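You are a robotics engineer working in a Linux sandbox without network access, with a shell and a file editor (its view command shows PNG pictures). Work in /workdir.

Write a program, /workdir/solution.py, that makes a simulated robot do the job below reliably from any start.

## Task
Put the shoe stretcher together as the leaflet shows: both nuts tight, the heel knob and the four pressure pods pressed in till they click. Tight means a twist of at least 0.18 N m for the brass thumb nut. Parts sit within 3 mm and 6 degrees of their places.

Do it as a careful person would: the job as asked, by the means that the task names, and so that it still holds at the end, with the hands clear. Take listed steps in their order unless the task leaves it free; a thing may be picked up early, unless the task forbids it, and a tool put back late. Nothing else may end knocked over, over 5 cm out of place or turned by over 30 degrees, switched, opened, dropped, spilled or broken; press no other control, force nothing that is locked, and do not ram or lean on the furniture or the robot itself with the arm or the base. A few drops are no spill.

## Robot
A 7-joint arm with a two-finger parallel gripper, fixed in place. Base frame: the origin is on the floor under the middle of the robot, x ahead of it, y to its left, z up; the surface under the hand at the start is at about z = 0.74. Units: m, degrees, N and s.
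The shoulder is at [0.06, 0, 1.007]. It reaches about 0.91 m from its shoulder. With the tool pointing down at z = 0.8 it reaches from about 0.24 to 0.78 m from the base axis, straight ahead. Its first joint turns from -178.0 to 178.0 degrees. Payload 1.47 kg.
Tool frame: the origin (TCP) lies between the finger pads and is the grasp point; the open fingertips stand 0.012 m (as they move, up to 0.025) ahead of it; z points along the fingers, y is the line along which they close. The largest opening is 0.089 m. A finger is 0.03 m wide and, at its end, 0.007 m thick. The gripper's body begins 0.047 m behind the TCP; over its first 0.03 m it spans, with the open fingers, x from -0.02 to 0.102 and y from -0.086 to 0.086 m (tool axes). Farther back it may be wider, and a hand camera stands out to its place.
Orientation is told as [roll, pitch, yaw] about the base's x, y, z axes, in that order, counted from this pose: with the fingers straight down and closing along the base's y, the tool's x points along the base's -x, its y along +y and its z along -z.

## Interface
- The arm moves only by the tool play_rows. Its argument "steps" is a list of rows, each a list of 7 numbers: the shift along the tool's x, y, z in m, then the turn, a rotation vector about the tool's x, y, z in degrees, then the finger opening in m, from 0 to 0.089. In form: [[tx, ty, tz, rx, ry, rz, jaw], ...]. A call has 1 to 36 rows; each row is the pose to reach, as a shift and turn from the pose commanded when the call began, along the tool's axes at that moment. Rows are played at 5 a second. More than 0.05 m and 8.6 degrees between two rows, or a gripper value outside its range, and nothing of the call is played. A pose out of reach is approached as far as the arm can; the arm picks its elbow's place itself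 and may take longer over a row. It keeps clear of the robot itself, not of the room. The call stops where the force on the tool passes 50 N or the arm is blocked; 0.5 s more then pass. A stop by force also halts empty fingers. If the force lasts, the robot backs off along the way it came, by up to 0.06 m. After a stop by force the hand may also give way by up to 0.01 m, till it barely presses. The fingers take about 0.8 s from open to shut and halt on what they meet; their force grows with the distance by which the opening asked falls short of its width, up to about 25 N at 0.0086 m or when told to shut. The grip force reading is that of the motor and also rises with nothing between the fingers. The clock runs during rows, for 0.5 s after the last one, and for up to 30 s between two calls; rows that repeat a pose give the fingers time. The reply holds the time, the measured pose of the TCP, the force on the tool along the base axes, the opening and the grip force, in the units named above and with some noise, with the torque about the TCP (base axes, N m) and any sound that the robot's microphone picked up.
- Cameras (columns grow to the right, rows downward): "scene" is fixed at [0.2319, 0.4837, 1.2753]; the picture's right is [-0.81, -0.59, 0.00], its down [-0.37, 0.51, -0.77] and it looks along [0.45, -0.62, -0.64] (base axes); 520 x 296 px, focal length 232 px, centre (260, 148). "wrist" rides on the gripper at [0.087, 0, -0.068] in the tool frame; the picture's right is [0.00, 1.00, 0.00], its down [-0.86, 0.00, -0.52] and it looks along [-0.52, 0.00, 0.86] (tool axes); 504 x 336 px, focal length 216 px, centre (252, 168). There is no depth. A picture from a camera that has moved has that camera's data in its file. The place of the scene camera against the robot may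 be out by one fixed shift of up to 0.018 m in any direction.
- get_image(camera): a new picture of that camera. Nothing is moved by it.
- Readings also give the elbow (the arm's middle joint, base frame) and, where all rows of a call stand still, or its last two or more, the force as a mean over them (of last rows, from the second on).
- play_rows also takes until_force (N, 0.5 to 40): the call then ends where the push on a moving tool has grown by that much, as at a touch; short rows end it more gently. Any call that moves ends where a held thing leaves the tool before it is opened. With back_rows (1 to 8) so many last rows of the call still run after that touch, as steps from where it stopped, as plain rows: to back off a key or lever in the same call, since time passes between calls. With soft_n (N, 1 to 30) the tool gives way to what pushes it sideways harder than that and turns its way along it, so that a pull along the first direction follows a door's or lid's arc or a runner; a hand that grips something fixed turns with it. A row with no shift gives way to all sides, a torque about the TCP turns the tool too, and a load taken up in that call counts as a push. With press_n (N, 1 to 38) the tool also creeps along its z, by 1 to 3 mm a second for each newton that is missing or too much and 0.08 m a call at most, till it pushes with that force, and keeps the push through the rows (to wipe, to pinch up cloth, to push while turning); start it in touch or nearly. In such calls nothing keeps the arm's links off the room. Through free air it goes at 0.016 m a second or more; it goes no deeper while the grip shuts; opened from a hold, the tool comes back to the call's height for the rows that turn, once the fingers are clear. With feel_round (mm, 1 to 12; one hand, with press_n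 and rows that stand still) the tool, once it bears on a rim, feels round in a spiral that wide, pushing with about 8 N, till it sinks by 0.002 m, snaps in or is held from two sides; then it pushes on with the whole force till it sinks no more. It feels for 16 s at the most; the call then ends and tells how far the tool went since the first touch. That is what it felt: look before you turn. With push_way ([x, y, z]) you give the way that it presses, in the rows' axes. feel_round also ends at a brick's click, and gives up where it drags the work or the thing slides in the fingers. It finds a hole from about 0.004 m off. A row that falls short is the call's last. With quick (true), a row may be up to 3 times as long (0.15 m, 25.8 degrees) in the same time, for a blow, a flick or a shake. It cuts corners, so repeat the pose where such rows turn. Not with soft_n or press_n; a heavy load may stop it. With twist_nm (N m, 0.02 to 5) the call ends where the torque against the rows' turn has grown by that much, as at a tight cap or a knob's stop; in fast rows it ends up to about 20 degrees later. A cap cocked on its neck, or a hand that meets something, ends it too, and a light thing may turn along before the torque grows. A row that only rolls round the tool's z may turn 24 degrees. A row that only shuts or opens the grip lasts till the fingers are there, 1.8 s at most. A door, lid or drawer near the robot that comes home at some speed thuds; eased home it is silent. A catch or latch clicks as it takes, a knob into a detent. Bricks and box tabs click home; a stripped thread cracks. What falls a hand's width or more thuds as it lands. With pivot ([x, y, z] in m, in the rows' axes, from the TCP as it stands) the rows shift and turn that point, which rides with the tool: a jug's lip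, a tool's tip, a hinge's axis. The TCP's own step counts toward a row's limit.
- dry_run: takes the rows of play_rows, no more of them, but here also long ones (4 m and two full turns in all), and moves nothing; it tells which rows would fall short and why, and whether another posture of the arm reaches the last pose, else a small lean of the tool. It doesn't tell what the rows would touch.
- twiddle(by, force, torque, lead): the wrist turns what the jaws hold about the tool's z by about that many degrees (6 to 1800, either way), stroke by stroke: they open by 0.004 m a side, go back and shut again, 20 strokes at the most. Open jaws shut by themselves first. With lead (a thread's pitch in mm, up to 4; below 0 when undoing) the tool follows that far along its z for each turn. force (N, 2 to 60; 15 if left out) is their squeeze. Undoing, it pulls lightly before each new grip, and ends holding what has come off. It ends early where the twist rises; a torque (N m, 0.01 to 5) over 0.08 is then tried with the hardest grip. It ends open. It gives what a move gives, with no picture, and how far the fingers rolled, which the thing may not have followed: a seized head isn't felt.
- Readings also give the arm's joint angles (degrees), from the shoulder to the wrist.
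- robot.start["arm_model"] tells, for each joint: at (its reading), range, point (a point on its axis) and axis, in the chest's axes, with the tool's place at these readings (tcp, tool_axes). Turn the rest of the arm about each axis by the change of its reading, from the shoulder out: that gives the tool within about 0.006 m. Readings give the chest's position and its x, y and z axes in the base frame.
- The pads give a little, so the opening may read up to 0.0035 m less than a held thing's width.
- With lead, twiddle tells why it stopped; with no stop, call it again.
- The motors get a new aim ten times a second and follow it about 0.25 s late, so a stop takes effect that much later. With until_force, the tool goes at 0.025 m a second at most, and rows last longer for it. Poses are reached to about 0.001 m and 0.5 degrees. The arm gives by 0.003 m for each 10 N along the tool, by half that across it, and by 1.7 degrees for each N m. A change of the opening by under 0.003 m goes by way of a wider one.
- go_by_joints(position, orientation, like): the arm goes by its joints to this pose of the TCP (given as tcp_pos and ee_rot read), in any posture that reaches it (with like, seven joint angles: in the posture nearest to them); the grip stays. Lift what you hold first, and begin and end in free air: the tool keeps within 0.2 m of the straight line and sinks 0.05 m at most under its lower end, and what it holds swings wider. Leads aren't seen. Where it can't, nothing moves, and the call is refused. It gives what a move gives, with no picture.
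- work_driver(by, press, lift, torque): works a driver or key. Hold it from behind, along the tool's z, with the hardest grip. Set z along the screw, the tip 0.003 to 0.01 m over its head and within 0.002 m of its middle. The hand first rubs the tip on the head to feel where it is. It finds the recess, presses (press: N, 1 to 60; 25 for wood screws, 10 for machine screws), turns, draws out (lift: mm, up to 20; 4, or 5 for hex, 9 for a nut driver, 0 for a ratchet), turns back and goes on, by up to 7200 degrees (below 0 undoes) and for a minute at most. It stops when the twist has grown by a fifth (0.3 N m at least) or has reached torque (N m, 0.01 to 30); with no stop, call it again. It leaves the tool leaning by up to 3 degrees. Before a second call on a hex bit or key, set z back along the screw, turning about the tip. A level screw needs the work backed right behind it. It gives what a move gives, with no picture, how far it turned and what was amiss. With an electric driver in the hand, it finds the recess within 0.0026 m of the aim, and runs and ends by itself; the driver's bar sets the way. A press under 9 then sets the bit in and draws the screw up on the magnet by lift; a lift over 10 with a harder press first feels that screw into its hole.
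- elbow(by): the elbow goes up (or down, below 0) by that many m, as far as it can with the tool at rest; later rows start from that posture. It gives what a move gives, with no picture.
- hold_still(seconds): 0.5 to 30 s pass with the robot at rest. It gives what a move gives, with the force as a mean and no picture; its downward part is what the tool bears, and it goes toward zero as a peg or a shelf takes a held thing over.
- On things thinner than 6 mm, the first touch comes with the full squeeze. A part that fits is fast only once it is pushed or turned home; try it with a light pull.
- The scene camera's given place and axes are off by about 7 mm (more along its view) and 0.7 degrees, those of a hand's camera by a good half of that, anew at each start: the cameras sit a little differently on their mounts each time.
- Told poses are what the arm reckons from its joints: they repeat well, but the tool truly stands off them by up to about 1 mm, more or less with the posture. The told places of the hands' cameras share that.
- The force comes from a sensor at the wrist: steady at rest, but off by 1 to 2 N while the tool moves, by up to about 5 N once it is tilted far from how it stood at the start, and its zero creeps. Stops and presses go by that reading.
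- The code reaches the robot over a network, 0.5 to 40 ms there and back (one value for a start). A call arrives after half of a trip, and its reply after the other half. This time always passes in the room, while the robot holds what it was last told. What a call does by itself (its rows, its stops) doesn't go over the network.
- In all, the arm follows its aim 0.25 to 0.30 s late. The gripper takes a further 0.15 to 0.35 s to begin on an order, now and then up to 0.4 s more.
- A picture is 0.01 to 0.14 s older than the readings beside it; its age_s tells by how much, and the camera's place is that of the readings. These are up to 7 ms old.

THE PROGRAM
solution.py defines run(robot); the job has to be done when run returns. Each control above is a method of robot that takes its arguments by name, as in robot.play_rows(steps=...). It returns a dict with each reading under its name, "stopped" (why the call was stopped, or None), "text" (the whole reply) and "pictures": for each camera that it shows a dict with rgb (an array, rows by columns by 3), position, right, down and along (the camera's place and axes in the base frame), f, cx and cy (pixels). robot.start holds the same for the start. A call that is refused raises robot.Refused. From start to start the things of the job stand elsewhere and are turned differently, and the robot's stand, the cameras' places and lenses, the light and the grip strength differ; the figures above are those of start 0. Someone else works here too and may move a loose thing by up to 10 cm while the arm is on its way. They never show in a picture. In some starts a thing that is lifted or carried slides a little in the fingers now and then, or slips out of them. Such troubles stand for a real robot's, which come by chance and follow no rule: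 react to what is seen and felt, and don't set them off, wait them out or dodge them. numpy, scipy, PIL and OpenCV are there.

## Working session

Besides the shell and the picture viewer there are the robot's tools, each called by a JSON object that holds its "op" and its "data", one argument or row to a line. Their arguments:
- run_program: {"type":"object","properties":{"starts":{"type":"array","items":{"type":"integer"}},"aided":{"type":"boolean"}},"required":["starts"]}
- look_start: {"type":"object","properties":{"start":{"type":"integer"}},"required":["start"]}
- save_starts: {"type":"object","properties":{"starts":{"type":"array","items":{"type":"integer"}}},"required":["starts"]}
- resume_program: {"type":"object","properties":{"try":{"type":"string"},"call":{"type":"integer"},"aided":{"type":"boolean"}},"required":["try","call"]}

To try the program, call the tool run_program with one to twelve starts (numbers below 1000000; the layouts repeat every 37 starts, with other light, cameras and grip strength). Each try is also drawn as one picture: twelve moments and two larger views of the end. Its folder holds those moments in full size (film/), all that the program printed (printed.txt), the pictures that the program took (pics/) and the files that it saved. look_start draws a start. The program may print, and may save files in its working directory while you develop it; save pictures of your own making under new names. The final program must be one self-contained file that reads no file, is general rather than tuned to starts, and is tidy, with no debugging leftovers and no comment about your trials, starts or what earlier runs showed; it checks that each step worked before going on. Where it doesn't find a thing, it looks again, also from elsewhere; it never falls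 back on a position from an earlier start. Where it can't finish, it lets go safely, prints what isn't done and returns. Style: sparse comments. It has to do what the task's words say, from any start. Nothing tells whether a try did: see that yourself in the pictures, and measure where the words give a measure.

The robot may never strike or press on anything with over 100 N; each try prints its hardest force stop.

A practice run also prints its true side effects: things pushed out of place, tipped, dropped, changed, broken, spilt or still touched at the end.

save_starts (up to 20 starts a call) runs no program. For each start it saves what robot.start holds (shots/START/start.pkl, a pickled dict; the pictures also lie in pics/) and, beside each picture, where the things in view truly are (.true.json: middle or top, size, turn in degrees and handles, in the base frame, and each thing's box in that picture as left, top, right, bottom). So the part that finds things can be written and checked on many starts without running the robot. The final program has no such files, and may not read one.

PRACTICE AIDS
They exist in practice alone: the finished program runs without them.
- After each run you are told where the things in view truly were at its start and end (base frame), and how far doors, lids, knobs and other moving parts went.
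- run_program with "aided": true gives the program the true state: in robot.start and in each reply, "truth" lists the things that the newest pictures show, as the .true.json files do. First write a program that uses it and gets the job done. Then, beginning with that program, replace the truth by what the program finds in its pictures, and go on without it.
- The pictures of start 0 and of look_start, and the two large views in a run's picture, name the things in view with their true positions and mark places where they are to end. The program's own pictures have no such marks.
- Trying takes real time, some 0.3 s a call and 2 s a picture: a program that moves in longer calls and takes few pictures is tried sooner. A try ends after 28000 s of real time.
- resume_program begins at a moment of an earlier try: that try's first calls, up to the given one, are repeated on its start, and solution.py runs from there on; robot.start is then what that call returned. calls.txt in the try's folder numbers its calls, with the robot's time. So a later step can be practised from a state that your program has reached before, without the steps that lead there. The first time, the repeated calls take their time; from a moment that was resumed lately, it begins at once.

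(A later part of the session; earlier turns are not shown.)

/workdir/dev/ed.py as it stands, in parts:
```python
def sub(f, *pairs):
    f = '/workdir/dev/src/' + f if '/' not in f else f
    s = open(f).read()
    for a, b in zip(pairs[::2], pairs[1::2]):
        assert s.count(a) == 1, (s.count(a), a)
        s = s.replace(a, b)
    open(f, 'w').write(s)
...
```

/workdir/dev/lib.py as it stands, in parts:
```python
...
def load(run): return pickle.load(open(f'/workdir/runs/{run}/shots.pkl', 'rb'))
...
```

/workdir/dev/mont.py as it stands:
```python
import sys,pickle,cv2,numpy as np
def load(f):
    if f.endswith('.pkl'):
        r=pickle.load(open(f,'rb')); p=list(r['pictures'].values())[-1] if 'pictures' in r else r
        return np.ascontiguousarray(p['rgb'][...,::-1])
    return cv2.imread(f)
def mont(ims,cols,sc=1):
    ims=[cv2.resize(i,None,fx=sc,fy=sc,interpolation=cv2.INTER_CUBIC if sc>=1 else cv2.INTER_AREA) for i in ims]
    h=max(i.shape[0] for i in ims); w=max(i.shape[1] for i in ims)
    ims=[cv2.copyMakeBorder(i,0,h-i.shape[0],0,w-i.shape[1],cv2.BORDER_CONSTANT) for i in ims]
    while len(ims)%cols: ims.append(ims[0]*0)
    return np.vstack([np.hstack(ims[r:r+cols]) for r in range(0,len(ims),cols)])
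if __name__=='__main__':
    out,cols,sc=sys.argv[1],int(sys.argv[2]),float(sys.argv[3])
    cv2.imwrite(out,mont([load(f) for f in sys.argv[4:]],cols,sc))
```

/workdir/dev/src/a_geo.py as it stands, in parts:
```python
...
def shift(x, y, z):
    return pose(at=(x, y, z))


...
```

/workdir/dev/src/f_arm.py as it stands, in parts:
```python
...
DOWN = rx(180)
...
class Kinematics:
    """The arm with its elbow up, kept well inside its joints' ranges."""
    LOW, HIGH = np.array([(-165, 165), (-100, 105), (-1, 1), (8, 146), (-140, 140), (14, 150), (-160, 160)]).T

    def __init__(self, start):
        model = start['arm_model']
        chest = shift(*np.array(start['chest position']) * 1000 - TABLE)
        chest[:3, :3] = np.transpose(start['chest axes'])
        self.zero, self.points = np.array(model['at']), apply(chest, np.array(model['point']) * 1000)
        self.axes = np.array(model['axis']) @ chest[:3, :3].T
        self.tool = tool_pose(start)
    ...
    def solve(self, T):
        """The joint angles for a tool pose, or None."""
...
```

```bash
cd /workdir; cat dev/src/g_plan.py; cat dev/lib.py dev/ed.py dev/f5.py dev/f4.py
```

```text
# ---------------------------------------------------------------- choosing grips

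REGRIP = 4.0


@cache
def holds(shape):
    """Every way to hold a part: the tool's pose in the part's frame, the width held, and a cost."""
    poses, widths, costs = [], [], []
    for corners, axis, width in shape.grips:
        middle = corners.mean(0)
        patch = np.vstack([corners, middle, (corners + corners[np.argsort(corners[:, 0])][0]) / 2])
        sides = [*range(-12, 13, 2), *[-24, -18, 18, 24] * int(np.ptp(corners) > 18)]
        offsets = box(sides, [0], np.arange(-6, 14, 1.5) - tip(width))
        for sign, angle in product((1, -1), range(0, 360, 5)):
            turn = swing(Y, axis) @ ry(angle) @ rz(90 - 90 * sign)
            on_pad = (patch - middle) @ turn[:3, :3] - offsets[:, None]
            depth = np.minimum(15 - np.abs(on_pad[..., 0]), tip(width) - on_pad[..., 2]).max(1)
            nearest = ((shape.points - middle) @ turn[:3, 2]).min() - offsets[:, 2]
            good = (depth >= 3) & (nearest > -41)
            block = np.tile(turn, (good.sum(), 1, 1))
            block[:, :3, 3] = middle + offsets[good] @ turn[:3, :3].T
            poses.append(block)
            widths.append(np.full(len(block), width))
            blind = 1.0 * (shape is SPINDLE and turn[0, 0] > 0)
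            costs.append(16 / depth[good] + 0.06 * np.abs(offsets[good, 0]) + blind)
    return np.vstack(poses), np.concatenate(widths), np.concatenate(costs)


def strain(shape, T, relief=None):
    """What each hold costs, by the hand's slant, with the part at T; infinite where the hand has no room."""
    poses, widths, _ = holds(shape)
    up = T[2] @ poses
    pitch, roll = np.degrees(np.arctan2(up[:, 0], -up[:, 2])), np.degrees(np.arcsin(np.clip(up[:, 1], -1, 1)))
    cost = 0.025 * np.abs(pitch) + 0.05 * np.maximum(pitch - 60, 0) + 0.06 * np.abs(roll)
    cost[(pitch < -38) | (pitch > 78) | (np.abs(roll) > 40)] = np.inf
    for width in set(widths):
        index = np.flatnonzero((widths == width) & np.isfinite(cost))
        pieces = fingers(width + 4)
        tips = np.vstack([box((-15.5, -8, 0, 8, 15.5), np.unique(p[:, 1]), [tip(width)]) for p in pieces[:2]])
        body = np.vstack(pieces[4:] + PALM)
        room = np.minimum((up[index, :3] @ tips.T).min(1) - 1.2, (up[index, :3] @ body.T).min(1) - 5) + up[index, 3]
        cost[index[room < 0]] = np.inf
        if relief is not None:
            index = index[room >= 0]
            tools = T @ poses[index]
            points = tips @ tools[:, :3, :3].transpose(0, 2, 1) + tools[:, None, :3, 3]
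            cost[index[(points[..., 2] - relief[cell_of(points)]).min(1) < 1]] = np.inf
    return cost


def alike(shape, T):
    """The poses that are the same as T for a part with this symmetry."""
    poses = [T @ twin for twin in shape.twins]
    if shape.axis is None:
        return poses
    if abs(T[2, :3] @ shape.axis) > 0.97:
        return [P @ pose(shape.axis * spin) for P in poses for spin in range(0, 360, 15)]
    side = np.cross(Y, shape.axis)
    return [P @ pose(shape.axis * (bearing([P[2, :3] @ side, P[2, 1]]) + spin)) for P in poses for spin in (0, 180)]


class Planner:
    """Finds a grip that takes a part to its seat, or else to a spot where it can be gripped better."""

    def __init__(self, world, kinematics, thing, seat):
        self.world, self.kinematics, self.thing, self.shape = world, kinematics, thing, thing.shape
        self.relief = cv2.dilate(world.relief([thing]), disc(1))
        self.poses, self.widths, self.costs = holds(self.shape)
        self.seats = [(T, self.usable(T) * 4) for T in alike(self.shape, seat)]
        self.rests = [strain(self.shape, rest) for rest in self.shape.rests]
        direct = np.min([cost for _, cost in self.seats], axis=0)
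        direct[direct > 2.6] = np.inf
        onward = np.full(len(self.rests), np.inf)
        for _ in range(4):
            self.ends = np.array([direct] + [rest + REGRIP + more for rest, more in zip(self.rests, onward)])
            totals = [rest + self.costs + self.ends.min(0) for rest in self.rests]
            onward, self.next_holds = np.min(totals, axis=1), np.argmin(totals, axis=1)

    def usable(self, T):
        cost = strain(self.shape, T, self.relief)
        index = np.flatnonzero(np.isfinite(cost))
        cost[index[~self.kinematics.in_reach(shift(0, 0, 60) @ T @ self.poses[index])]] = np.inf
        return cost

    def opening(self, T, hold):
        """How wide the fingers can open round the part at T; 0 if the hand cannot be there."""
        tool, width = T @ self.poses[hold], int(self.widths[hold])
        fits = [gap for gap in (width + 4, width + 8, width + 13) if clearance(tool, hand_skin(gap), self.relief) > 0.5]
        if fits and all(self.kinematics.solve(shift(0, 0, z) @ tool) is not None for z in (0, 60)):
            return max(fits)
        return 0

    def spots(self):
        """Free places on the table, the handiest first."""
        free = cv2.morphologyEx(np.uint8(self.world.bare), cv2.MORPH_CLOSE, disc(12)) & (self.relief == 0)
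        for _, spot in self.world.puzzles:
            free[window(spot - 12, spot + 12)] = 0
        room = cv2.distanceTransform(free, cv2.DIST_L2, 5)[::15, ::15] * CELL - self.shape.radius
        places = PLAN[::15, ::15]
        cost = (norm(places - self.thing.middle, axis=2) + np.abs(norm(places - SHOULDER, axis=2) - 480)
                - 4 * np.minimum(room, 70))
        return places[room > 25][np.argsort(cost[room > 25])][:25]

    def end_for(self, end, hold, T):
        """Where the part, taken from T, can be let go, and how wide the fingers may open there."""
        def turning(P):
            heading = wrap(bearing((P @ self.poses[hold])[:3, 0]) - bearing(P[:3, 3] - SHOULDER))
            return norm(turn_of(inv(T) @ P)) + abs(heading)

        if end == 0:
            groups = [[seat for seat, cost in self.seats if cost[hold] < self.ends[0, hold] + 0.5]]
        else:
            groups = [[shift(*spot) @ rz(yaw) @ self.shape.rests[end - 1] for yaw in range(0, 360, 30)]
                      for spot in self.spots()]
        for places in groups:
            found = [(place, self.opening(place, hold)) for place in sorted(places, key=turning)]
            for place, gap in sorted(found, key=lambda option: -option[1]):
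                if gap and (end == 0 or self.opening(place, self.next_holds[end - 1])):
                    return place, gap
        return None

    def plan(self, shunned=()):
        starts, options = alike(self.shape, self.thing.T), []
        for k, T in enumerate(starts):
            tools = T @ self.poses
            heading = np.degrees(np.arctan2(tools[:, 1, 0], tools[:, 0, 0])) - bearing(T[:3, 3] - SHOULDER)
            total = self.usable(T) + self.costs + self.ends + 0.003 * np.abs(wrap(heading))
            for tool in shunned:
                total += 3 * ((norm(tools[:, :3, 3] - tool[:3, 3], axis=1) < 8) & (abs(tools[:, :3, 1] @ tool[:3, 1]) > .9))
            options += [(total[end, hold], k, end, hold) for end, hold in np.argwhere(total < total.min() + 12)]
        failures = [0] * len(self.ends)
        for _, k, end, hold in sorted(options)[:20000]:
            gap = failures[end] < 25 and self.opening(starts[k], hold)
            found = gap and self.end_for(end, hold, starts[k])
            if found:
                return Plan(starts[k], self.poses[hold], self.widths[hold], gap, *found, end == 0)
            failures[end] += bool(gap) * (1 if end == 0 else 5)
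        return None


Plan = namedtuple('Plan', 'start hold width gap end end_gap seats')


import glob, pickle, sys, time
sys.path.insert(0, '/workdir/dev')
for _f in sorted(glob.glob('/workdir/dev/src/*.py')): exec(compile(open(_f).read(), _f, 'exec'))
from mont import mont
np.set_printoptions(precision=2, suppress=True, linewidth=200)
NOM = np.eye(4); NOM[:3, :3] = np.array([[0, 1, 0], [-.8553, 0, -.5182], [-.5182, 0, .8553]]).T; NOM[:3, 3] = [87, 0, -68]
_c = np.load('/workdir/dev/c6.npy'); M0 = NOM @ pose(np.degrees(_c[3:6]), _c[:3] * 1000)
class Cam:
    def __init__(s, m): s.mount = m.copy(); s.grey = 120
def load(run): return pickle.load(open(f'/workdir/runs/{run}/shots.pkl', 'rb'))
def mkview(s, cam): return View(s['pic'], tool_pose({'tcp_pos': s['tcp'], 'ee_rot': s['rot']}), s.get('gap', 88.8), cam)
def draw(view, items, centre=None, r=None, size=300, pts=()):
    im = np.clip(view.rgb[..., ::-1] * 120, 0, 255).astype(np.uint8)
    if centre is None: o = np.zeros(2); sc = size / 504
    else:
        o = np.round(view.project([centre])[0]) - r; sc = size / (2 * r)
        im = cv2.getRectSubPix(im, (2 * r, 2 * r), tuple(o + r - .5))
    im = cv2.resize(im, None, fx=sc, fy=sc, interpolation=cv2.INTER_CUBIC)
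    for shape, T in items:
        P = outline(shape, T, view)[0]
        for u in (view.project(P) - o + .5) * sc - .5:
            cv2.circle(im, tuple(np.round(u).astype(int).tolist()), 1 if sc > 2 else 0, (255, 0, 255), -1)
    for u in pts: cv2.circle(im, tuple(np.round((u - o + .5) * sc - .5).astype(int).tolist()), 1, (0, 255, 255), -1)
    return im
NAMES={'stretcher bed':BED,'brass wedge':WEDGE,'screw spindle':SPINDLE,'heel block':HEEL,'hinge link':LINK,'left toe block':LEFT_TOE,'right toe block':RIGHT_TOE,'brass thumb nut':NUT,'blue pressure pod':BLUE,'orange pressure pod':ORANGE,'heel knob':KNOB,'pod rack':RACK,'spindle rest':SPINDLE_REST,'link rest':LINK_REST,'leaflet':LEAFLET}
def truepose(t):
    sh=NAMES[t['name']]; return sh, shift(*np.array(t['centre'])*1000-TABLE)@rz(t['yaw']+(90 if sh in (LINK,LINK_REST,LEAFLET) else 0))@shift(*-sh.middle)
def things(run): return [t for t in pickle.load(open(f'/workdir/runs/{run}/things.pkl','rb')) if t['name'] in NAMES]
def sub(f, *pairs):
    f = '/workdir/dev/src/' + f if '/' not in f else f
    s = open(f).read()
    for a, b in zip(pairs[::2], pairs[1::2]):
        assert s.count(a) == 1, (s.count(a), a)
        s = s.replace(a, b)
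    open(f, 'w').write(s)
def span(f, a, b, new):
    f = '/workdir/dev/src/' + f
    s = open(f).read(); assert s.count(a) == 1, (s.count(a), a); i = s.index(a); j = s.index(b, i + 1) if b else len(s)
    open(f, 'w').write(s[:i] + new + s[j:])
exec(open('/workdir/dev/lib.py').read())
K=Kinematics(pickle.load(open('shots/0/start.pkl','rb'))); print(K.wrist_back,K.wrist_aside,K.shoulder)
for r in (150,170,200,400,690,705,715): print(r,K.solve(shift(60+r,0,40)@DOWN))
W=World(); W.things=[Thing(*truepose(t)) for t in things('011_start0')]; W.bare=PLAN[...,0]>230; B=W.all(BED)[0].T; B[2,3]=0
SEAT={WEDGE:(75,0,15,0),SPINDLE:(-59.5,0,33,0),HEEL:(-100,0,15,0),LEFT_TOE:(24,26,15,12),RIGHT_TOE:(24,-26,15,12),LINK:(24,0,51,7),NUT:(24,26,63.5,0),KNOB:(-100,0,52,0),BLUE:(68,26,43,2),ORANGE:(106,20,43,2)}
def slant(T): u=T[2,:3]; return round(np.degrees(np.arctan2(u[0],-u[2]))),round(np.degrees(np.arcsin(u[1])))
for sh,s in SEAT.items():
    th=W.loose(sh)[0]; seat=B@shift(s[0],s[1],s[2]+s[3])@rz(90*(sh is LINK)); T0=th.T; m=th.middle
    for k,T in enumerate([T0]+[shift(m[0],m[1],0)@rz(40)@r for r in sh.rests[1:]]+[shift(760,420,0)@sh.rests[0]]):
        th.T=T; out=''; t=time.time()
        for n in range(5):
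            p=Planner(W,K,th,seat).plan()
            if p is None: out+=' NONE'; break
            c=apply(inv(p.hold),sh.grips[[g[2] for g in sh.grips].index(p.width)][0].mean(0))
            out+=f' | w{p.width:.0f} {slant(p.start@p.hold)}>{slant(p.end@p.hold)} x{c[0]:.0f} d{tip(p.width)-c[2]:.1f} g{p.gap},{p.end_gap}'
            if p.seats: break
            th.T=p.end; out+=f' t{between(p.end[:3,2],UP):.0f}'
        print(sh.name,f't{between(T[:3,2],UP):.0f}',out,f'{time.time()-t:.1f}s',flush=True)
    th.T=shift(0,0,-s[3])@seat; th.mounted=True
exec(open('/workdir/dev/lib.py').read())
M=pickle.load(open('dev/mounts.pkl','rb'))
def report(W,TT,only=None):
    left=list(W.things); out=[]; q=[]
    for sh,T in TT:
        m=apply(T,sh.middle); c=min([t for t in left if t.shape is sh],key=lambda t:norm(t.middle-m),default=None)
        if c is None or norm(c.middle-m)>30: out.append(f'MISS {sh.name} r{norm((m-SHOULDER)[:2]):.0f}'); continue
        left.remove(c); d=norm(c.middle-m)
        a=min(norm(turn_of(inv(T@tw)@c.T)) if sh.axis is None else between((T@tw)[:3,:3]@sh.axis,c.T[:3,:3]@sh.axis) for tw in (sh.twins if sh in PARTS+[BED] else [np.eye(4),rz(180)]))
        q.append(c.quality)
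        if d>3.5 or a>6: out.append(f'{sh.name} d{d:.1f} a{a:.0f} q{c.quality:.2f}')
    return out+[f'EXTRA {t.shape.name} {t.middle.round()} q{t.quality:.2f}' for t in left]+[f'q {np.sort(q)[:3]}']
if __name__=='__main__':
  for st in map(int,sys.argv[1:]):
    run=f'010_start{st}'; S=load(run); cam=Cam(M[st]); V=[mkview(s,cam) for s in S[:5]]; TT=[truepose(t) for t in things(run)]
    t=time.time(); W=World(); W.find_table(V); t1=time.time(); W.scan(V,colours=['green']); W.scan(V)
    print(st,f'{t1-t:.1f} {time.time()-t1:.1f}s',report(W,TT),[(c,p[:2].round().tolist()) for c,p in W.puzzles],flush=True)
```

View /workdir/start0/pics/000_scene.png

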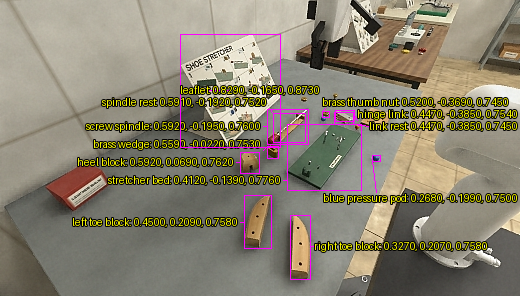

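```bash
cd /workdir; ls; ls dev runs runs/012_start0; cat solution.py | tail -90; tail -30 runs/012_start0/printed.txt | cut -c1-600
```

```text
dev
pics
runs
shots
solution.py
start0
dev:
ba.py
base.py
base2.py
c6.npy
ed.py
f1.py
f2.py
f3.py
f4.py
f5.py
lib.py
mont.py
mounts.pkl
ortho.py
src
t1.py
t2.py
t3.py
t4.py
t5.py
t6.py
t7.py
t8.py

runs:
002_start4
003_start0
004_start0
005_start0
006_start0
007_start0
008_start0
009_start0
010_start1
010_start10
010_start11
010_start13
010_start2
010_start3
010_start4
010_start5
010_start6
010_start7
010_start8
010_start9
011_start0
011_start12
011_start14
011_start15
011_start16
011_start17
011_start18
011_start19
011_start37
011_start41
012_start0
012_start37

runs/012_start0:
calls.txt
film
film.png
log.txt
pics
printed.txt
shots.pkl
solution.py
        p = s.p if p is None else np.array(p, float); R = s.R if R is None else R
        s.jaw = s.jaw if jaw is None else jaw
        while True:
            d = s.R.T @ (p - s.p); rv = Rot.from_matrix(s.R.T @ R).as_rotvec(degrees=True)
            n = max(1, int(np.ceil(max(np.linalg.norm(d) / step, np.linalg.norm(rv) / ang))))
            m = min(n, 36 - hold)
            rows = [[*(d * k / n), *(rv * k / n), s.jaw] for k in range(1, m + 1)]
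            r = s.rows(rows + [rows[-1]] * hold, **kw)
            if m == n or r['stopped'] or 'out of reach' in r['text']: return r
    def fine(s, p, R, **kw):
        for k in range(3):
            s.move(p, R, hold=1, **kw)
            if np.linalg.norm(s.p - p) < 0.25: break
    def grip(s, jaw):
        s.jaw = jaw; return s.rows([[0, 0, 0, 0, 0, 0, jaw]] * 2)
    def joints(s, p, R, **kw):
        return s.take(s.r.go_by_joints(position=[float(x) for x in (np.array(p) + [0, 0, 740]) / 1000], orientation=[float(x) for x in R2rpy(R)], **kw))
    def over(s, p, h):
        az = np.degrees(np.arctan2(p[1], p[0] - 60))
        return s.joints(p, down(h), like=[az, 20, 0, 100, 0, 60, float(wrap(az - h))])
    def shot(s, tag, cam='wrist'):
        r = s.r.get_image(camera=cam)
        s.out.append(dict(tag=tag, pic=r['pictures'][cam], tcp=s.last['tcp_pos'], rot=s.last['ee_rot'], gap=s.gap, truth=r.get('truth')))
        pickle.dump(s.out, open('shots.pkl', 'wb'))
        return r.get('truth')
    def truth(s, tag, name):
        for t in s.shot(tag):
            if t['name'] == name and np.linalg.norm(np.array(t['centre'][:2]) * 1000 - s.p[:2]) < 150: print('   true', name, np.array(t['centre']) * 1000 - [0, 0, 740], t['yaw'], t['tilt'], t['foot_top_z'])
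def turn(robot):
    a = Arm(robot); L = open('log.txt', 'w')
    a.over([450, -100, 250], -10)
    for name, xy, zc in (('wedge', (559, -23), 13), ('heel', (592, 69), 22), ('toe', (450, 209), 18), ('blue', (507, -317), 10), ('orange', (376, -340), 10), ('knob', (543, -530), 11), ('nut', (520, -369), 5), ('handle', (594, -90), 20)):
        az = np.degrees(np.arctan2(xy[1], xy[0] - 60))
        a.over([*xy, 130], az + 150)
        for tilt, hs in ((30, (150, 105, 60, 15, -30, -75, -120, -160)), (-25, (-140, -50, 40, 130))):
            for h in hs:
                R = rz(az + h) @ ry(tilt) @ down(0)
                view = R @ [-.5182, 0, .8553]
                p = np.array([*xy, zc]) - view * (160 if tilt > 0 else 175) - R @ [87, 0, -68]
                p[2] = max(p[2], 82 if name == 'blue' else 68 if name in ('orange', 'knob', 'nut') else 100)
                if np.hypot(p[0] - 60, p[1]) > 640 and tilt > 0 and abs(h) < 70 and name in ('handle', 'wedge', 'heel'): continue
                a.move(p, R, jaw=89, hold=1); a.shot(name)
                print(name, tilt, h, a.p - p, a.last['stopped'], file=L)
        a.move(a.p + [0, 0, 40])
BY = -91.97
def bed(x, y, z): return np.array([411.83, -139.0, 0]) + rz(BY) @ [x, y, z]
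def loc(o, yaw, x, y): return np.array(o) + rz(yaw)[:2, :2] @ [x, y]
PARTS = [('brass wedge', [559 - .1, -22.8], 170.7 - 180, 17, 10, (76, 0, 14), 180, 8),
 ('screw spindle', loc([592, -195], -91, -5, 0), -91, 8, 13, (-65.7, 0, 16), 0, 9),
 ('heel block', loc([589.93, 69.42], 150, 5, 0), -30, 54, 15, (-94.2, 0, 14), 180, 16),
 ('left toe block', loc([442.0, 220.74], -66.3, 0, 1.7), -66.3, 37.4, 28, (68, 27.7, 14), 0, 60),
 ('right toe block', loc([327, 207], -62, -14, 0.8), -62, 37.4, 28, (68, -27.7, 14), 0, 60),
 ('hinge link', [446.5, -385.7], -20.2, 24, 12, (24, 0, 39), 90, 24),
 ('brass thumb nut', [519.58, -369.55], -80, 26, 2, (24, 26, 70), 90, 4),
 ('brass thumb nut', [654, -430], -80, 26, 2, (24, -26, 70), 90, 4),
 ('heel knob', [543, -530], -45, 20, 11, (-99.2, 0, 50), 90, 11),
 ('blue pressure pod', [268, -199], -90, 21, 10, (68, 26, 41), 0, 11),
 ('blue pressure pod', [507, -317], -90, 21, 10, (68, -26, 41), 0, 11),
 ('orange pressure pod', [376, -340], 0, 16, 10, (106, 20, 41), 0, 11)]

def press(robot):
    a = Arm(robot)
    a.over([450, -100, 250], -10)
    for k, (name, xy, h, w, zt, dest, dh, above) in enumerate(PARTS):
        if k in (0, 1, 5, 6, 7): continue
        a.move([*xy, 130], down(h), jaw=w + 14); a.move([*xy, 70])
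        g = np.array([*xy, zt + tip(w)])
        a.fine(g, down(h), step=15); a.grip(0); print(name, a.gap)
        a.move(g + [0, 0, 85], step=20)
        e = bed(*dest) + [0, 0, g[2]]; R = down(BY + dh)
        a.move([*e[:2], a.p[2]], R, step=30); a.fine(e + [0, 0, above + 3], R, step=15); a.truth('above ' + name, name); print('   aim', e)
        a.move(e - [0, 0, 2], R, step=3, until_force=3); a.log('  touch')
        if k < 8:
            if a.p[2] > e[2] + 2.2: a.rows([[0, 0, 0, 0, 0, 0, 0]] * 5, press_n=8, feel_round=4); a.log('  felt')
        elif k == 10:
            a.rows([[0, 0, 0, 0, 0, 0, 0]] * 5, press_n=25, feel_round=4); a.log('  felt')
        else:
            a.truth('touch', name)
            for f in (6, 12, 20, 30):
                a.rows([[0, 0, 0, 0, 0, 0, 0]] * 8, press_n=f); a.log('  press %d' % f)
        a.truth('in', name)
        if k >= 8:
            for dz in (4, 4, 2, 1, 1, 1):
                a.move(a.p + [0, 0, dz], R, hold=2); print('   pull', a.p[2], a.last['force'])
                if a.last['force'][2] < -2: break
        a.grip(w + 6)
        a.move(a.p + [0, 0, 60], step=20); a.truth('put', name)
def run(robot):
    if abs(robot.start['pictures']['scene']['position'][0] - 0.2319) < 2e-4: turn(robot)
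    else: press(robot)
```

```bash
cd /workdir; python -c "
import pickle; s=pickle.load(open('shots/0/start.pkl','rb')); print({k:(v if k not in('pictures','arm_model','text') else '...') for k,v in s.items()}); print(s['arm_model']); print(s['text'][:1500])"; grep -rhi "sound\|heard\|click\|thud" runs/*/printed.txt runs/*/log.txt | cut -c1-260 | sort | uniq | head -20; grep -rh "mean" runs/*/printed.txt | cut -c1-300 | head -5; head -40 dev/base2.py; cat runs/012_start37/printed.txt | cut -c1-250 | tail -50
```

```text
{'stopped': None, 'text': '...', 'time': 0.0, 'tcp_pos': [0.4554, -0.0844, 1.0712], 'ee_rot': [0.0, 0.0, 0.0], 'force': [0.0, 0.0, 0.0], 'moment': [0.0, 0.0, 0.0], 'finger_gap': 0.0888, 'gripper_force': 0.1, 'joint angles': [-97.7, -43.9, 59.2, 112.3, 36.6, 93.2, 135.0], 'elbow': [0.129, 0.1759, 1.2368], 'chest position': [-0.0, 0.0001, 1.0071], 'chest axes': [[1.0, -0.0002, 0.0], [0.0002, 1.0, 0.0], [0.0, 0.0, 1.0]], 'pictures': '...', 'arm_model': '...'}
{'at': [-97.73, -43.91, 59.2, 112.25, 36.63, 93.17, 135.01], 'range': [[-175.0, 175.0], [-116.0, 118.0], [-175.0, 175.0], [-3.0, 181.0], [-175.0, 175.0], [-95.0, 178.0], [-175.0, 175.0]], 'point': [[0.06, 0.0, 0.0], [0.06, 0.0, 0.0], [0.0873, 0.2014, 0.2111], [0.1294, 0.1761, 0.2297], [0.4016, -0.0304, 0.311], [0.4016, -0.0304, 0.311], [0.4554, -0.0841, 0.214]], 'axis': [[0.0, 0.0, 1.0], [0.9909, -0.1346, 0.0], [0.0933, 0.6873, 0.7204], [0.5907, 0.5442, -0.5957], [0.7064, -0.7056, 0.0559], [0.7067, 0.7076, 0.0], [0.0004, -0.0004, -1.0]], 'slides': [False, False, False, False, False, False, False], 'tcp': [0.4555, -0.0842, 0.0642], 'tool_axes': [[-1.0, -0.0005, -0.0004], [-0.0005, 1.0, -0.0004], [0.0004, -0.0004, -1.0]]}
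time: 0.0
tcp_pos: [0.4554, -0.0844, 1.0712]
ee_rot: [0.0, 0.0, 0.0]
force: [0.0, 0.0, 0.0]
moment: [0.0, 0.0, 0.0]
finger_gap: 0.0888
gripper_force: 0.1
joint angles: [-97.7, -43.9, 59.2, 112.3, 36.6, 93.2, 135.0]
elbow: [0.129, 0.1759, 1.2368]
chest position: [-0.0, 0.0001, 1.0071]
chest axes: [[1.0, -0.0002, 0.0], [0.0002, 1.0, 0.0], [0.0, 0.0, 1.0]]
brass wedge t 10.9 [558.7 -23.3  34.6] [-0.4, 0.1, 170.7] F [-0.2, 0.3, 0.0] M [0.01, 0.01, 0.0] gap 16.5 24.8  {'mean force': [0.04, 0.17, 0.02]}
heel block t 45.6 [585.5  71.5  37.6] [-0.4, 0.1, 149.7] F [0.1, -0.1, 0.2] M [0.01, 0.0, 0.0] gap 53.7 24.9  {'mean force': [0.1, -0.16, 0.13]}
left toe block t 87.8 [444.1 224.3  51.2] [0.0, -0.3, 113.7] F [0.2, 0.2, 0.2] M [-0.01, -0.02, 0.0] gap 37.3 24.9  {'mean force': [0.05, 0.06, 0.19]}
hinge link t 130.4 [ 447.1 -385.1   37.3] [-0.1, -0.1, 159.8] F [-0.1, 0.1, 0.3] M [0.0, -0.02, 0.0] gap 24.0 24.7  {'mean force': [-0.15, 0.07, 0.19]}
brass thumb nut t 167.8 [ 524.7 -368.1   32.4] [-0.7, 0.2, 100.2] F [3.4, 1.9, 17.2] M [0.18, 0.22, -0.02] gap 26.5 24.9  {'mean force': [0.22, 0.92, 16.97]}
import numpy as np, cv2, pickle, json
from scipy.spatial.transform import Rotation as Rot
np.set_printoptions(precision=2, suppress=True, linewidth=200)
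R0 = np.diag([-1.0, 1.0, -1.0])
def rz(a): return Rot.from_euler('z', a, degrees=True).as_matrix()
def ry(a): return Rot.from_euler('y', a, degrees=True).as_matrix()
def rx(a): return Rot.from_euler('x', a, degrees=True).as_matrix()
def rpy2R(e): return Rot.from_euler('xyz', e, degrees=True).as_matrix() @ R0
def R2rpy(R): return Rot.from_matrix(R @ R0.T).as_euler('xyz', degrees=True)
def wrap(a): return (a + 180) % 360 - 180
def down(h): return rz(h + 180) @ R0
def tip(gap): return 12 + np.sqrt(55 ** 2 - (35.465 - (88.9 - gap) / 2) ** 2) - 42.039
STD = {'stopped','text','time','tcp_pos','ee_rot','force','moment','finger_gap','gripper_force','joint angles','elbow','chest position','chest axes','pictures','truth','arm_model',"joints allow a turn about the tool's z of"}
class Arm:
    def __init__(s, robot):
        s.r = robot; s.out = []; s.take(robot.start if 'tcp_pos' in robot.start else robot.hold_still(seconds=0.5)); s.jaw = min(89, s.gap) if s.last['gripper_force'] < 3 else 0
    def take(s, r):
        s.last = r; s.p = np.array(r['tcp_pos']) * 1000 - [0, 0, 740]; s.R = rpy2R(r['ee_rot']); s.gap = r['finger_gap'] * 1000
        return r
    def log(s, tag):
        r = s.last
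        print(tag, 't', r['time'], s.p, r['ee_rot'], 'F', r['force'], 'M', r['moment'], 'gap', round(s.gap, 1), r['gripper_force'], r['stopped'] or '', {k: v for k, v in r.items() if k not in STD} or '')
    def rows(s, rows, **kw):
        return s.take(s.r.play_rows(steps=[[r[0] / 1000, r[1] / 1000, r[2] / 1000, *map(float, r[3:6]), r[6] / 1000] for r in rows], **kw))
    def move(s, p=None, R=None, jaw=None, step=40, ang=8, hold=0, **kw):
        p = s.p if p is None else np.array(p, float); R = s.R if R is None else R
        s.jaw = s.jaw if jaw is None else jaw
        while True:
            d = s.R.T @ (p - s.p); rv = Rot.from_matrix(s.R.T @ R).as_rotvec(degrees=True)
            n = max(1, int(np.ceil(max(np.linalg.norm(d) / step, np.linalg.norm(rv) / ang))))
            m = min(n, 36 - hold)
            rows = [[*(d * k / n), *(rv * k / n), s.jaw] for k in range(1, m + 1)]
            r = s.rows(rows + [rows[-1]] * hold, **kw)
            if m == n or r['stopped'] or 'out of reach' in r['text']: return r
    def fine(s, p, R, **kw):
        for k in range(3):
            s.move(p, R, hold=1, **kw)
            if np.linalg.norm(s.p - p) < 0.25: break
    def grip(s, jaw):
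        s.jaw = jaw; return s.rows([[0, 0, 0, 0, 0, 0, jaw]] * 2)
   pull 85.79999999999995 [0.5, 9.2, 7.0]
   pull 85.89999999999998 [0.4, 6.6, 6.4]
   pull 86.09999999999991 [-1.6, 5.0, 5.5]
blue pressure pod 32.800000000000004
   true blue pressure pod [ 507. -317.   10.] 169.0 0 [0.74, 0.761]
   aim [ 435.48 -207.85   75.94]
  touch t 147.2 [ 434.8 -207.3   73.6] [-0.1, 0.0, 88.2] F [-0.1, 0.2, 0.3] M [-0.02, -0.02, 0.0] gap 32.8 17.0  {'stops so far': '1, the hardest at 50 N'}
   true blue pressure pod [ 507. -317.   10.] 169.0 0 [0.74, 0.761]
  press 6 t 149.3 [ 435.  -207.5   54. ] [-0.1, 0.0, 88.3] F [0.2, -0.1, 0.3] M [0.01, 0.02, 0.0] gap 32.8 17.2  {'mean force': [0.15, -0.01, 0.13], 'stops so far': '1, the hardest at 50 N'}
  press 12 t 151.5 [ 438.5 -207.8   39. ] [-0.8, 0.1, 88.3] F [1.4, 3.0, 11.1] M [0.07, -0.15, -0.04] gap 34.4 17.0  {'mean force': [0.66, 1.65, 6.95], 'stops so far': '1, the hardest at 50 N'}
  press 20 t 153.7 [ 445.2 -207.9   35.4] [-1.7, 0.3, 88.4] F [7.8, 3.6, 17.8] M [0.19, -0.28, -0.08] gap 37.2 14.4  {'mean force': [5.77, 3.97, 16.63], 'stops so far': '1, the hardest at 50 N'}
  press 30 t 156.4 [ 443.5 -209.8   12.8] [-1.5, 0.1, 88.6] F [1.4, 3.4, 26.6] M [-0.05, 0.01, 0.01] gap 47.2 4.5  {'mean force': [5.83, 2.47, 20.97], 'stops so far': '1, the hardest at 50 N'}
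   true blue pressure pod [ 507. -317.   10.] 169.0 0 [0.74, 0.761]
   pull 12.299999999999955 [5.6, 0.3, 14.8]
   pull 13.199999999999932 [4.9, -1.3, 10.3]
   pull 14.5 [4.6, -0.4, 10.3]
   pull 15.399999999999977 [3.5, -1.1, 10.0]
   pull 15.899999999999977 [3.3, -0.8, 9.9]
   pull 16.800000000000068 [2.1, -0.3, 9.7]
   true blue pressure pod [ 507. -317.   10.] 169.0 0 [0.74, 0.761]
blue pressure pod 20.8
   true blue pressure pod [ 383. -205.   65.] 168.0 0 [0.795, 0.816]
   aim [ 383.51 -206.07   75.94]
  touch t 187.1 [ 384.3 -206.1   73.7] [-0.2, -0.1, 88.2] F [0.1, 0.0, 0.3] M [0.01, 0.0, 0.02] gap 20.8 28.2  {'stops so far': '1, the hardest at 50 N'}
  felt t 205.7 [ 384.7 -206.1   50. ] [0.0, 0.2, 88.2] F [-1.0, 2.1, 9.3] M [0.13, 0.03, 0.01] gap 20.8 28.3  {'mean force': [-0.51, -0.26, 7.42], 'the tool went since the first touch': [0.0004, 0.0003, 0.0], 'stops so far': '1, the hardest at 50 N'}
   true blue pressure pod [ 385. -206.   25.] 168.0 0 [0.755, 0.776]
   pull 50.90000000000009 [-0.3, -0.2, -0.3]
   pull 54.799999999999955 [-0.2, -0.2, 0.0]
   pull 56.60000000000002 [-0.1, -0.2, -0.2]
   pull 57.60000000000002 [-0.4, -0.3, -0.4]
   pull 58.69999999999993 [-0.1, -0.4, -0.2]
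   pull 59.69999999999993 [-0.2, -0.1, -0.1]
   true blue pressure pod [ 384. -206.   25.] 169.0 0 [0.755, 0.776]
orange pressure pod 15.2
   true orange pressure pod [ 382. -350.    8.] -171.0 90 [0.738, 0.758]
   aim [ 428.17 -245.62   75.95]
  touch t 233.2 [ 427.8 -245.8   74.6] [-0.2, 0.1, 87.9] F [0.0, -0.3, 0.2] M [0.04, -0.02, 0.01] gap 0.0 22.9  {'stops so far': '2, the hardest at 50 N'}
   true orange pressure pod [ 382. -350.    8.] -171.0 90 [0.738, 0.758]
  press 6 t 235.4 [ 427.5 -245.8   54.5] [-0.2, 0.1, 87.9] F [-0.3, -0.3, 0.0] M [0.05, -0.05, 0.01] gap 0.0 22.7  {'mean force': [-0.15, -0.44, -0.01], 'stops so far': '2, the hardest at 50 N'}
  press 12 t 237.5 [ 428.  -246.2   48. ] [0.2, -0.1, 87.8] F [-4.7, 2.5, 11.4] M [0.08, 0.03, 0.0] gap 0.0 22.7  {'mean force': [-4.38, 2.17, 10.05], 'stops so far': '2, the hardest at 50 N'}
  press 20 t 239.7 [ 428.  -246.1   47.9] [0.1, 0.0, 87.8] F [-7.7, 3.5, 19.5] M [0.05, 0.05, 0.01] gap 0.0 22.9  {'mean force': [-7.64, 3.45, 19.39], 'stops so far': '2, the hardest at 50 N'}
  press 30 t 241.8 [ 428.  -246.1   47.9] [0.1, 0.0, 87.7] F [-11.3, 5.9, 28.3] M [0.11, 0.12, 0.0] gap 0.0 21.8  {'mean force': [-11.7, 6.16, 29.31], 'stops so far': '2, the hardest at 50 N'}
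   true orange pressure pod [ 382. -350.    8.] -171.0 90 [0.738, 0.758]
   pull 47.90000000000009 [-7.6, 3.8, 19.6]
   pull 47.90000000000009 [-4.1, 1.3, 10.7]
   pull 47.90000000000009 [-2.9, 0.6, 8.7]
   pull 48.0 [-1.4, -0.8, 3.9]
   pull 48.0 [-0.8, -0.5, 3.8]
   pull 48.0 [0.0, -1.6, 2.4]
   true orange pressure pod [ 382. -350.    8.] -171.0 90 [0.738, 0.758]
```

```bash
cd /workdir; python - <<'E'
import json,glob,collections
import numpy as np
c=collections.defaultdict(list)
for s in range(20):
    seen={}
    for f in glob.glob(f'shots/{s}/pics/*.true.json'):
        d=json.load(open(f))
        d=d if isinstance(d,list) else d.get('things',d)
        for t in d: seen[(t['name'],tuple(t.get('centre',t.get('top'))))]=t
    for (n,p),t in seen.items(): c[n].append((s,round(np.hypot(p[0]-.06,p[1])*1000),round(np.degrees(np.arctan2(p[1],p[0]-.06))),t.get('size')))
for n,v in c.items():
    r=[x[1] for x in v]; a=[x[2] for x in v]; print(n,len(v),min(r),max(r),min(a),max(a),v[0][3])
print([x[:3] for x in c['stretcher bed']])
E
```

```text
stretcher bed 20 314 512 -23 64 [0.33, 0.115, 0.072]
brass wedge 20 321 757 -16 87 [0.04, 0.017, 0.027]
screw spindle 20 492 660 -22 61 [0.281, 0.026, 0.026]
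heel block 20 303 830 1 94 [0.048, 0.054, 0.045]
hinge link 20 541 761 -48 35 [0.024, 0.078, 0.007]
left toe block 20 442 680 18 86 [0.145, 0.04, 0.036]
right toe block 20 308 629 17 93 [0.145, 0.04, 0.036]
brass thumb nut 38 278 825 -61 36 [0.026, 0.026, 0.011]
blue pressure pod 37 236 726 -58 43 [0.021, 0.021, 0.021]
orange pressure pod 30 261 785 -73 34 [0.016, 0.016, 0.021]
heel knob 17 309 759 -48 35 [0.02, 0.02, 0.023]
spindle rest 12 491 628 -22 53 [0.18, 0.036, 0.024]
link rest 8 546 729 -48 35 [0.05, 0.06, 0.011]
leaflet 1 787 787 -12 -12 [0.42, 0.193, 0.265]
pod rack 11 442 554 -59 17 [0.138, 0.086, 0.014]
[(0, 378, -22), (1, 471, 64), (2, 406, 0), (3, 419, -20), (4, 376, 10), (5, 457, -19), (6, 437, 54), (7, 495, 55), (8, 465, 45), (9, 314, -8), (10, 474, -23), (11, 512, 54), (12, 501, 44), (13, 390, 5), (14, 322, -8), (15, 433, -6), (16, 376, -19), (17, 409, -12), (18, 496, 37), (19, 472, 38)]
```

```bash
cd /workdir; export OMP_NUM_THREADS=1 OPENBLAS_NUM_THREADS=1 PYTHONPATH=dev; python - <<'E'
from ed import *
sub('f_arm.py','(8, 146)','(8, 178)')
E
python - <<'E'
exec(open('/workdir/dev/lib.py').read())
for s in (0,1,5,9):
    K=Kinematics(pickle.load(open(f'shots/{s}/start.pkl','rb'))); print(K.wrist_back,K.wrist_aside,K.shoulder)
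for r in (150,180,200,230,260,300,400,690,705,715): print(r,K.solve(shift(60+r,0,40)@DOWN),K.solve(shift(60+r,0,140)@DOWN))
E
timeout 500 python dev/f5.py | tail -n +9
```

```text
Traceback (most recent call last):
  File "<stdin>", line 1, in <module>
  File "<string>", line 3, in <module>
  File "/workdir/dev/src/a_geo.py", line 6, in <module>
    import cv2
ModuleNotFoundError: No module named 'cv2'
Traceback (most recent call last):
  File "/workdir/dev/f5.py", line 1, in <module>
    exec(open('/workdir/dev/lib.py').read())
    ~~~~^^^^^^^^^^^^^^^^^^^^^^^^^^^^^^^^^^^^
  File "<string>", line 3, in <module>
  File "/workdir/dev/src/a_geo.py", line 6, in <module>
    import cv2
ModuleNotFoundError: No module named 'cv2'
```

```bash
cd /workdir; cat > dev/env.sh <<'E'
export OMP_NUM_THREADS=1 OPENBLAS_NUM_THREADS=1 PYTHONPATH=$PYTHONPATH:/workdir/dev
cd /workdir
E
. dev/env.sh
python - <<'E'
exec(open('/workdir/dev/lib.py').read())
for s in (0,1,5,9):
    K=Kinematics(pickle.load(open(f'shots/{s}/start.pkl','rb'))); print(K.wrist_back,K.wrist_aside,K.shoulder)
for r in (150,180,200,230,260,300,400,690,705,715): print(r,K.solve(shift(60+r,0,40)@DOWN),K.solve(shift(60+r,0,140)@DOWN))
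E
timeout 500 python dev/f5.py | tail -n +9
```

```text
246.90000000000038 76.24447568361134 [ 60.     0.09 267.1 ]
247.1000000000002 76.06650199003502 [ 59.9    0.12 267.1 ]
247.00000000000028 76.05773152656349 [ 60.1    0.19 267.1 ]
246.7000000000001 75.77253667006269 [ 60.    -0.21 266.9 ]
150 None None
180 None [  0.15 -64.99   0.   176.19  -0.01  68.8    0.18]
200 None [  0.13 -56.95   0.   173.53  -0.01  63.41   0.16]
230 [  0.11 -23.99   0.   176.86  -0.03  27.13   0.16] [  0.12 -46.4    0.   169.18  -0.01  57.22   0.15]
260 [  0.1  -16.49   0.   171.12  -0.03  25.37   0.15] [  0.1  -37.29   0.   164.45  -0.01  52.85   0.14]
300 [  0.09  -8.39   0.   163.42  -0.03  24.97   0.14] [  0.09 -26.94   0.   157.75  -0.01  49.2    0.13]
400 [  0.07   7.8    0.   143.55  -0.03  28.66   0.12] [  0.07  -6.15   0.   139.2   -0.01  46.96   0.11]
690 [ 0.04 57.53  0.   60.61 -0.01 61.86  0.08] [ 0.04 52.04  0.   53.82 -0.01 74.15  0.07]
705 [ 0.04 62.66  0.   51.27 -0.01 66.06  0.08] None
715 [ 0.04 67.35  0.   42.7  -0.01 69.96  0.07] None
wedge t0  | w40 (0, 0)>(0, 0) x2 d7.5 g53,53 0.4s
wedge t180  | w16 (55, 0)>(-35, 0) x-2 d1.5 g29,29 t90 | w16 (75, 0)>(-15, 0) x-2 d1.5 g29,20 0.9s
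wedge t90  | w40 (60, 0)>(-30, 0) x-8 d-1.5 g53,53 t0 | w40 (0, 0)>(0, 0) x2 d7.5 g53,53 0.5s
wedge t90  | w40 (-20, 0)>(70, 0) x-4 d0.0 g53,53 t0 | w40 (0, 0)>(0, 0) x2 d7.5 g53,53 0.5s
wedge t90  | w16 (55, 0)>(-35, 0) x-2 d1.5 g29,29 t0 | w40 (0, 0)>(0, 0) x2 d7.5 g53,53 0.7s
wedge t90  | w16 (-30, 0)>(60, 0) x-2 d-1.5 g29,29 t0 | w40 (0, 0)>(0, 0) x2 d7.5 g53,53 0.5s
wedge t0  | w16 (25, 0)>(25, 0) x10 d-6.0 g29,29 0.3s
spindle t0  | w8 (0, 0)>(0, 0) x0 d13.5 g21,21 0.3s
spindle t2  | w8 (2, 0)>(0, 0) x0 d3.0 g21,21 0.1s
spindle t0  | w8 (-25, 0)>(-25, 0) x0 d4.5 g21,21 0.1s
heel block t0  | w54 (0, 0)>(0, 0) x4 d10.5 g67,67 0.6s
heel block t180  | w54 (50, 0)>(-38, 0) x0 d7.5 g67,67 t92 | w54 (77, 0)>(-15, 0) x4 d10.5 g67,67 0.7s
heel block t92  | w54 (-32, 0)>(60, 0) x-4 d4.5 g67,67 t0 | w54 (0, 0)>(0, 0) x0 d13.5 g67,67 0.6s
heel block t92  | w48 (-37, 0)>(55, 0) x-2 d4.5 g61,61 t0 | w54 (0, 0)>(0, 0) x0 d13.5 g67,67 0.7s
heel block t92  | w48 (57, 0)>(-35, 0) x0 d6.0 g61,61 t0 | w54 (0, 0)>(0, 0) x0 d13.5 g67,67 0.6s
heel block t92  | w54 (62, 0)>(-30, 0) x-0 d6.0 g67,67 t0 | w54 (0, 0)>(0, 0) x0 d13.5 g67,67 1.8s
heel block t0  | w54 (35, 0)>(35, 0) x-2 d6.0 g67,67 t0 | w54 (0, 0)>(0, 0) x0 d13.5 g67,67 0.6s
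left toe block t0  | w40 (0, 0)>(0, 0) x6 d3.0 g53,53 0.2s
left toe block t180  | w40 (0, 0)>(0, 0) x0 d9.0 g53,53 t180 | w40 (-30, 0)>(60, 0) x2 d7.5 g53,53 t90 | w40 (75, 0)>(-15, 0) x0 d-1.5 g53,53 2.3s
left toe block t90  | w36 (-35, 0)>(55, 0) x-12 d-6.0 g49,49 t90 | w40 (75, 0)>(-15, 0) x0 d-1.5 g53,53 0.5s
left toe block t96  | w36 (-30, 6)>(60, 0) x4 d7.5 g49,49 t90 | w40 (75, 0)>(-15, 0) x0 d-1.5 g53,53 0.4s
left toe block t90  | w36 (25, 0)>(25, 0) x-0 d-6.0 g49,49 t90 | w40 (75, 0)>(-15, 0) x0 d-1.5 g53,53 5.0s
left toe block t0  | w40 (25, 0)>(25, 0) x4 d-3.0 g53,53 0.1s
right toe block t0  | w40 (0, 0)>(0, 0) x6 d3.0 g53,53 0.1s
right toe block t180  | w40 (0, 0)>(0, 0) x0 d9.0 g53,53 t180 | w40 (-30, 0)>(60, 0) x2 d7.5 g53,53 t90 | w40 (75, 0)>(-15, 0) x0 d-1.5 g53,53 3.0s
right toe block t90  | w36 (-35, 0)>(55, 0) x-12 d-6.0 g49,49 t90 | w40 (75, 0)>(-15, 0) x0 d-1.5 g53,53 0.3s
right toe block t96  | w36 (-30, -6)>(60, 0) x4 d7.5 g49,49 t90 | w40 (75, 0)>(-15, 0) x0 d-1.5 g53,53 0.3s
right toe block t90  | w36 (-25, 0)>(-25, 0) x0 d-6.0 g49,49 t90 | w40 (75, 0)>(-15, 0) x0 d-1.5 g53,53 4.0s
right toe block t0  | w40 (25, 0)>(25, 0) x0 d-4.5 g53,44 0.1s
link t0  | w24 (0, 0)>(0, 0) x0 d9.0 g37,37 0.3s
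link t0  | w24 (70, 0)>(70, 0) x-18 d13.5 g37,37 t0 | w24 (0, 0)>(0, 0) x0 d1.5 g37,37 0.3s
thumb nut t0  | w26 (0, 0)>(0, 0) x0 d3.0 g39,39 1.3s
thumb nut t90  | w26 (75, 0)>(-15, 0) x-6 d4.5 g39,39 0.8s
thumb nut t0  | w26 (25, 0)>(25, 0) x-6 d0.0 g39,39 0.8s
heel knob t0  | w20 (0, 0)>(0, 0) x6 d6.0 g33,33 0.7s
heel knob t180  NONE 0.5s
heel knob t64  NONE 0.4s
heel knob t90  NONE 0.4s
heel knob t58  NONE 0.3s
heel knob t0  | w20 (25, 0)>(25, 0) x-2 d3.0 g33,33 0.5s
blue pod t0  | w21 (0, 0)>(0, 0) x0 d4.5 g34,34 0.7s
blue pod t180  | w21 (-15, 0)>(75, 0) x-8 d1.5 g34,34 t90 | w21 (75, 0)>(-15, 0) x-8 d0.0 g34,29 1.0s
blue pod t42  | w21 (42, 0)>(0, 0) x-6 d3.0 g34,34 0.3s
blue pod t90  | w21 (0, 0)>(48, 0) x-12 d7.5 g34,34 t42 | w21 (42, 0)>(0, 0) x-6 d3.0 g34,34 0.7s
blue pod t0  | w21 (25, 0)>(25, 0) x-4 d-0.0 g34,34 0.5s
orange pod t0  | w16 (0, 0)>(0, 0) x-0 d4.5 g29,29 0.7s
orange pod t180  | w16 (-15, 0)>(75, 0) x-10 d0.0 g29,29 t90 | w16 (75, 0)>(-15, 0) x-10 d0.0 g29,29 1.1s
orange pod t52  | w16 (42, 0)>(-10, 0) x-8 d3.0 g29,29 0.3s
orange pod t90  | w16 (0, 0)>(38, 0) x-10 d4.5 g20,29 t52 | w16 (47, 0)>(-5, 0) x-8 d3.0 g29,29 0.9s
orange pod t0  | w16 (25, 0)>(25, 0) x-0 d-0.0 g29,29 0.5s
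```

```bash
. /workdir/dev/env.sh; cat dev/mont.py; python - <<'E'
import cv2,glob
import numpy as np
ims=[cv2.resize(cv2.imread(glob.glob(f'shots/{s}/pics/*scene.png')[0]),None,fx=.75,fy=.75,interpolation=cv2.INTER_AREA) for s in range(20)]
cv2.imwrite('pics/m_scenes.png',np.vstack([np.hstack(ims[k:k+4]) for k in range(0,20,4)]))
E
grep -n -B8 -A6 twiddle dev/t[4-7].py | cut -c1-220 | head -70
```

```text
import sys,pickle,cv2,numpy as np
def load(f):
    if f.endswith('.pkl'):
        r=pickle.load(open(f,'rb')); p=list(r['pictures'].values())[-1] if 'pictures' in r else r
        return np.ascontiguousarray(p['rgb'][...,::-1])
    return cv2.imread(f)
def mont(ims,cols,sc=1):
    ims=[cv2.resize(i,None,fx=sc,fy=sc,interpolation=cv2.INTER_CUBIC if sc>=1 else cv2.INTER_AREA) for i in ims]
    h=max(i.shape[0] for i in ims); w=max(i.shape[1] for i in ims)
    ims=[cv2.copyMakeBorder(i,0,h-i.shape[0],0,w-i.shape[1],cv2.BORDER_CONSTANT) for i in ims]
    while len(ims)%cols: ims.append(ims[0]*0)
    return np.vstack([np.hstack(ims[r:r+cols]) for r in range(0,len(ims),cols)])
if __name__=='__main__':
    out,cols,sc=sys.argv[1],int(sys.argv[2]),float(sys.argv[3])
    cv2.imwrite(out,mont([load(f) for f in sys.argv[4:]],cols,sc))
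dev/t5.py-24-        e = bed(*dest) + [0, 0, g[2]]; R = down(BY + dh)
dev/t5.py-25-        a.move([*e[:2], a.p[2]], R, step=30); a.fine(e + [0, 0, above], R, step=15); a.truth('above ' + name, name); a.log('  above'); print('   aim', e)
dev/t5.py-26-        a.move(e - [0, 0, 2], R, step=3, until_force=3); a.log('  touch')
dev/t5.py-27-        if a.p[2] > e[2] + 1.2 or 'nut' in name:
dev/t5.py-28-            a.rows([[0, 0, 0, 0, 0, 0, 0]] * 5, press_n=25 if 'pod' in name or 'knob' in name else 8, feel_round=4); a.log('  felt')
dev/t5.py-29-        a.truth('in', name)
dev/t5.py-30-        if 'nut' in name:
dev/t5.py-31-            for k in range(4):
dev/t5.py:32:                a.take(robot.twiddle(by=1800, lead=1.0, torque=0.25)); a.log('  twiddle'); a.truth('tw', name)
dev/t5.py-33-                if a.last['stopped']: break
dev/t5.py-34-        else: a.grip(w + 6)
dev/t5.py-35-        a.move(a.p + [0, 0, 80], step=20); a.truth('put', name)
```

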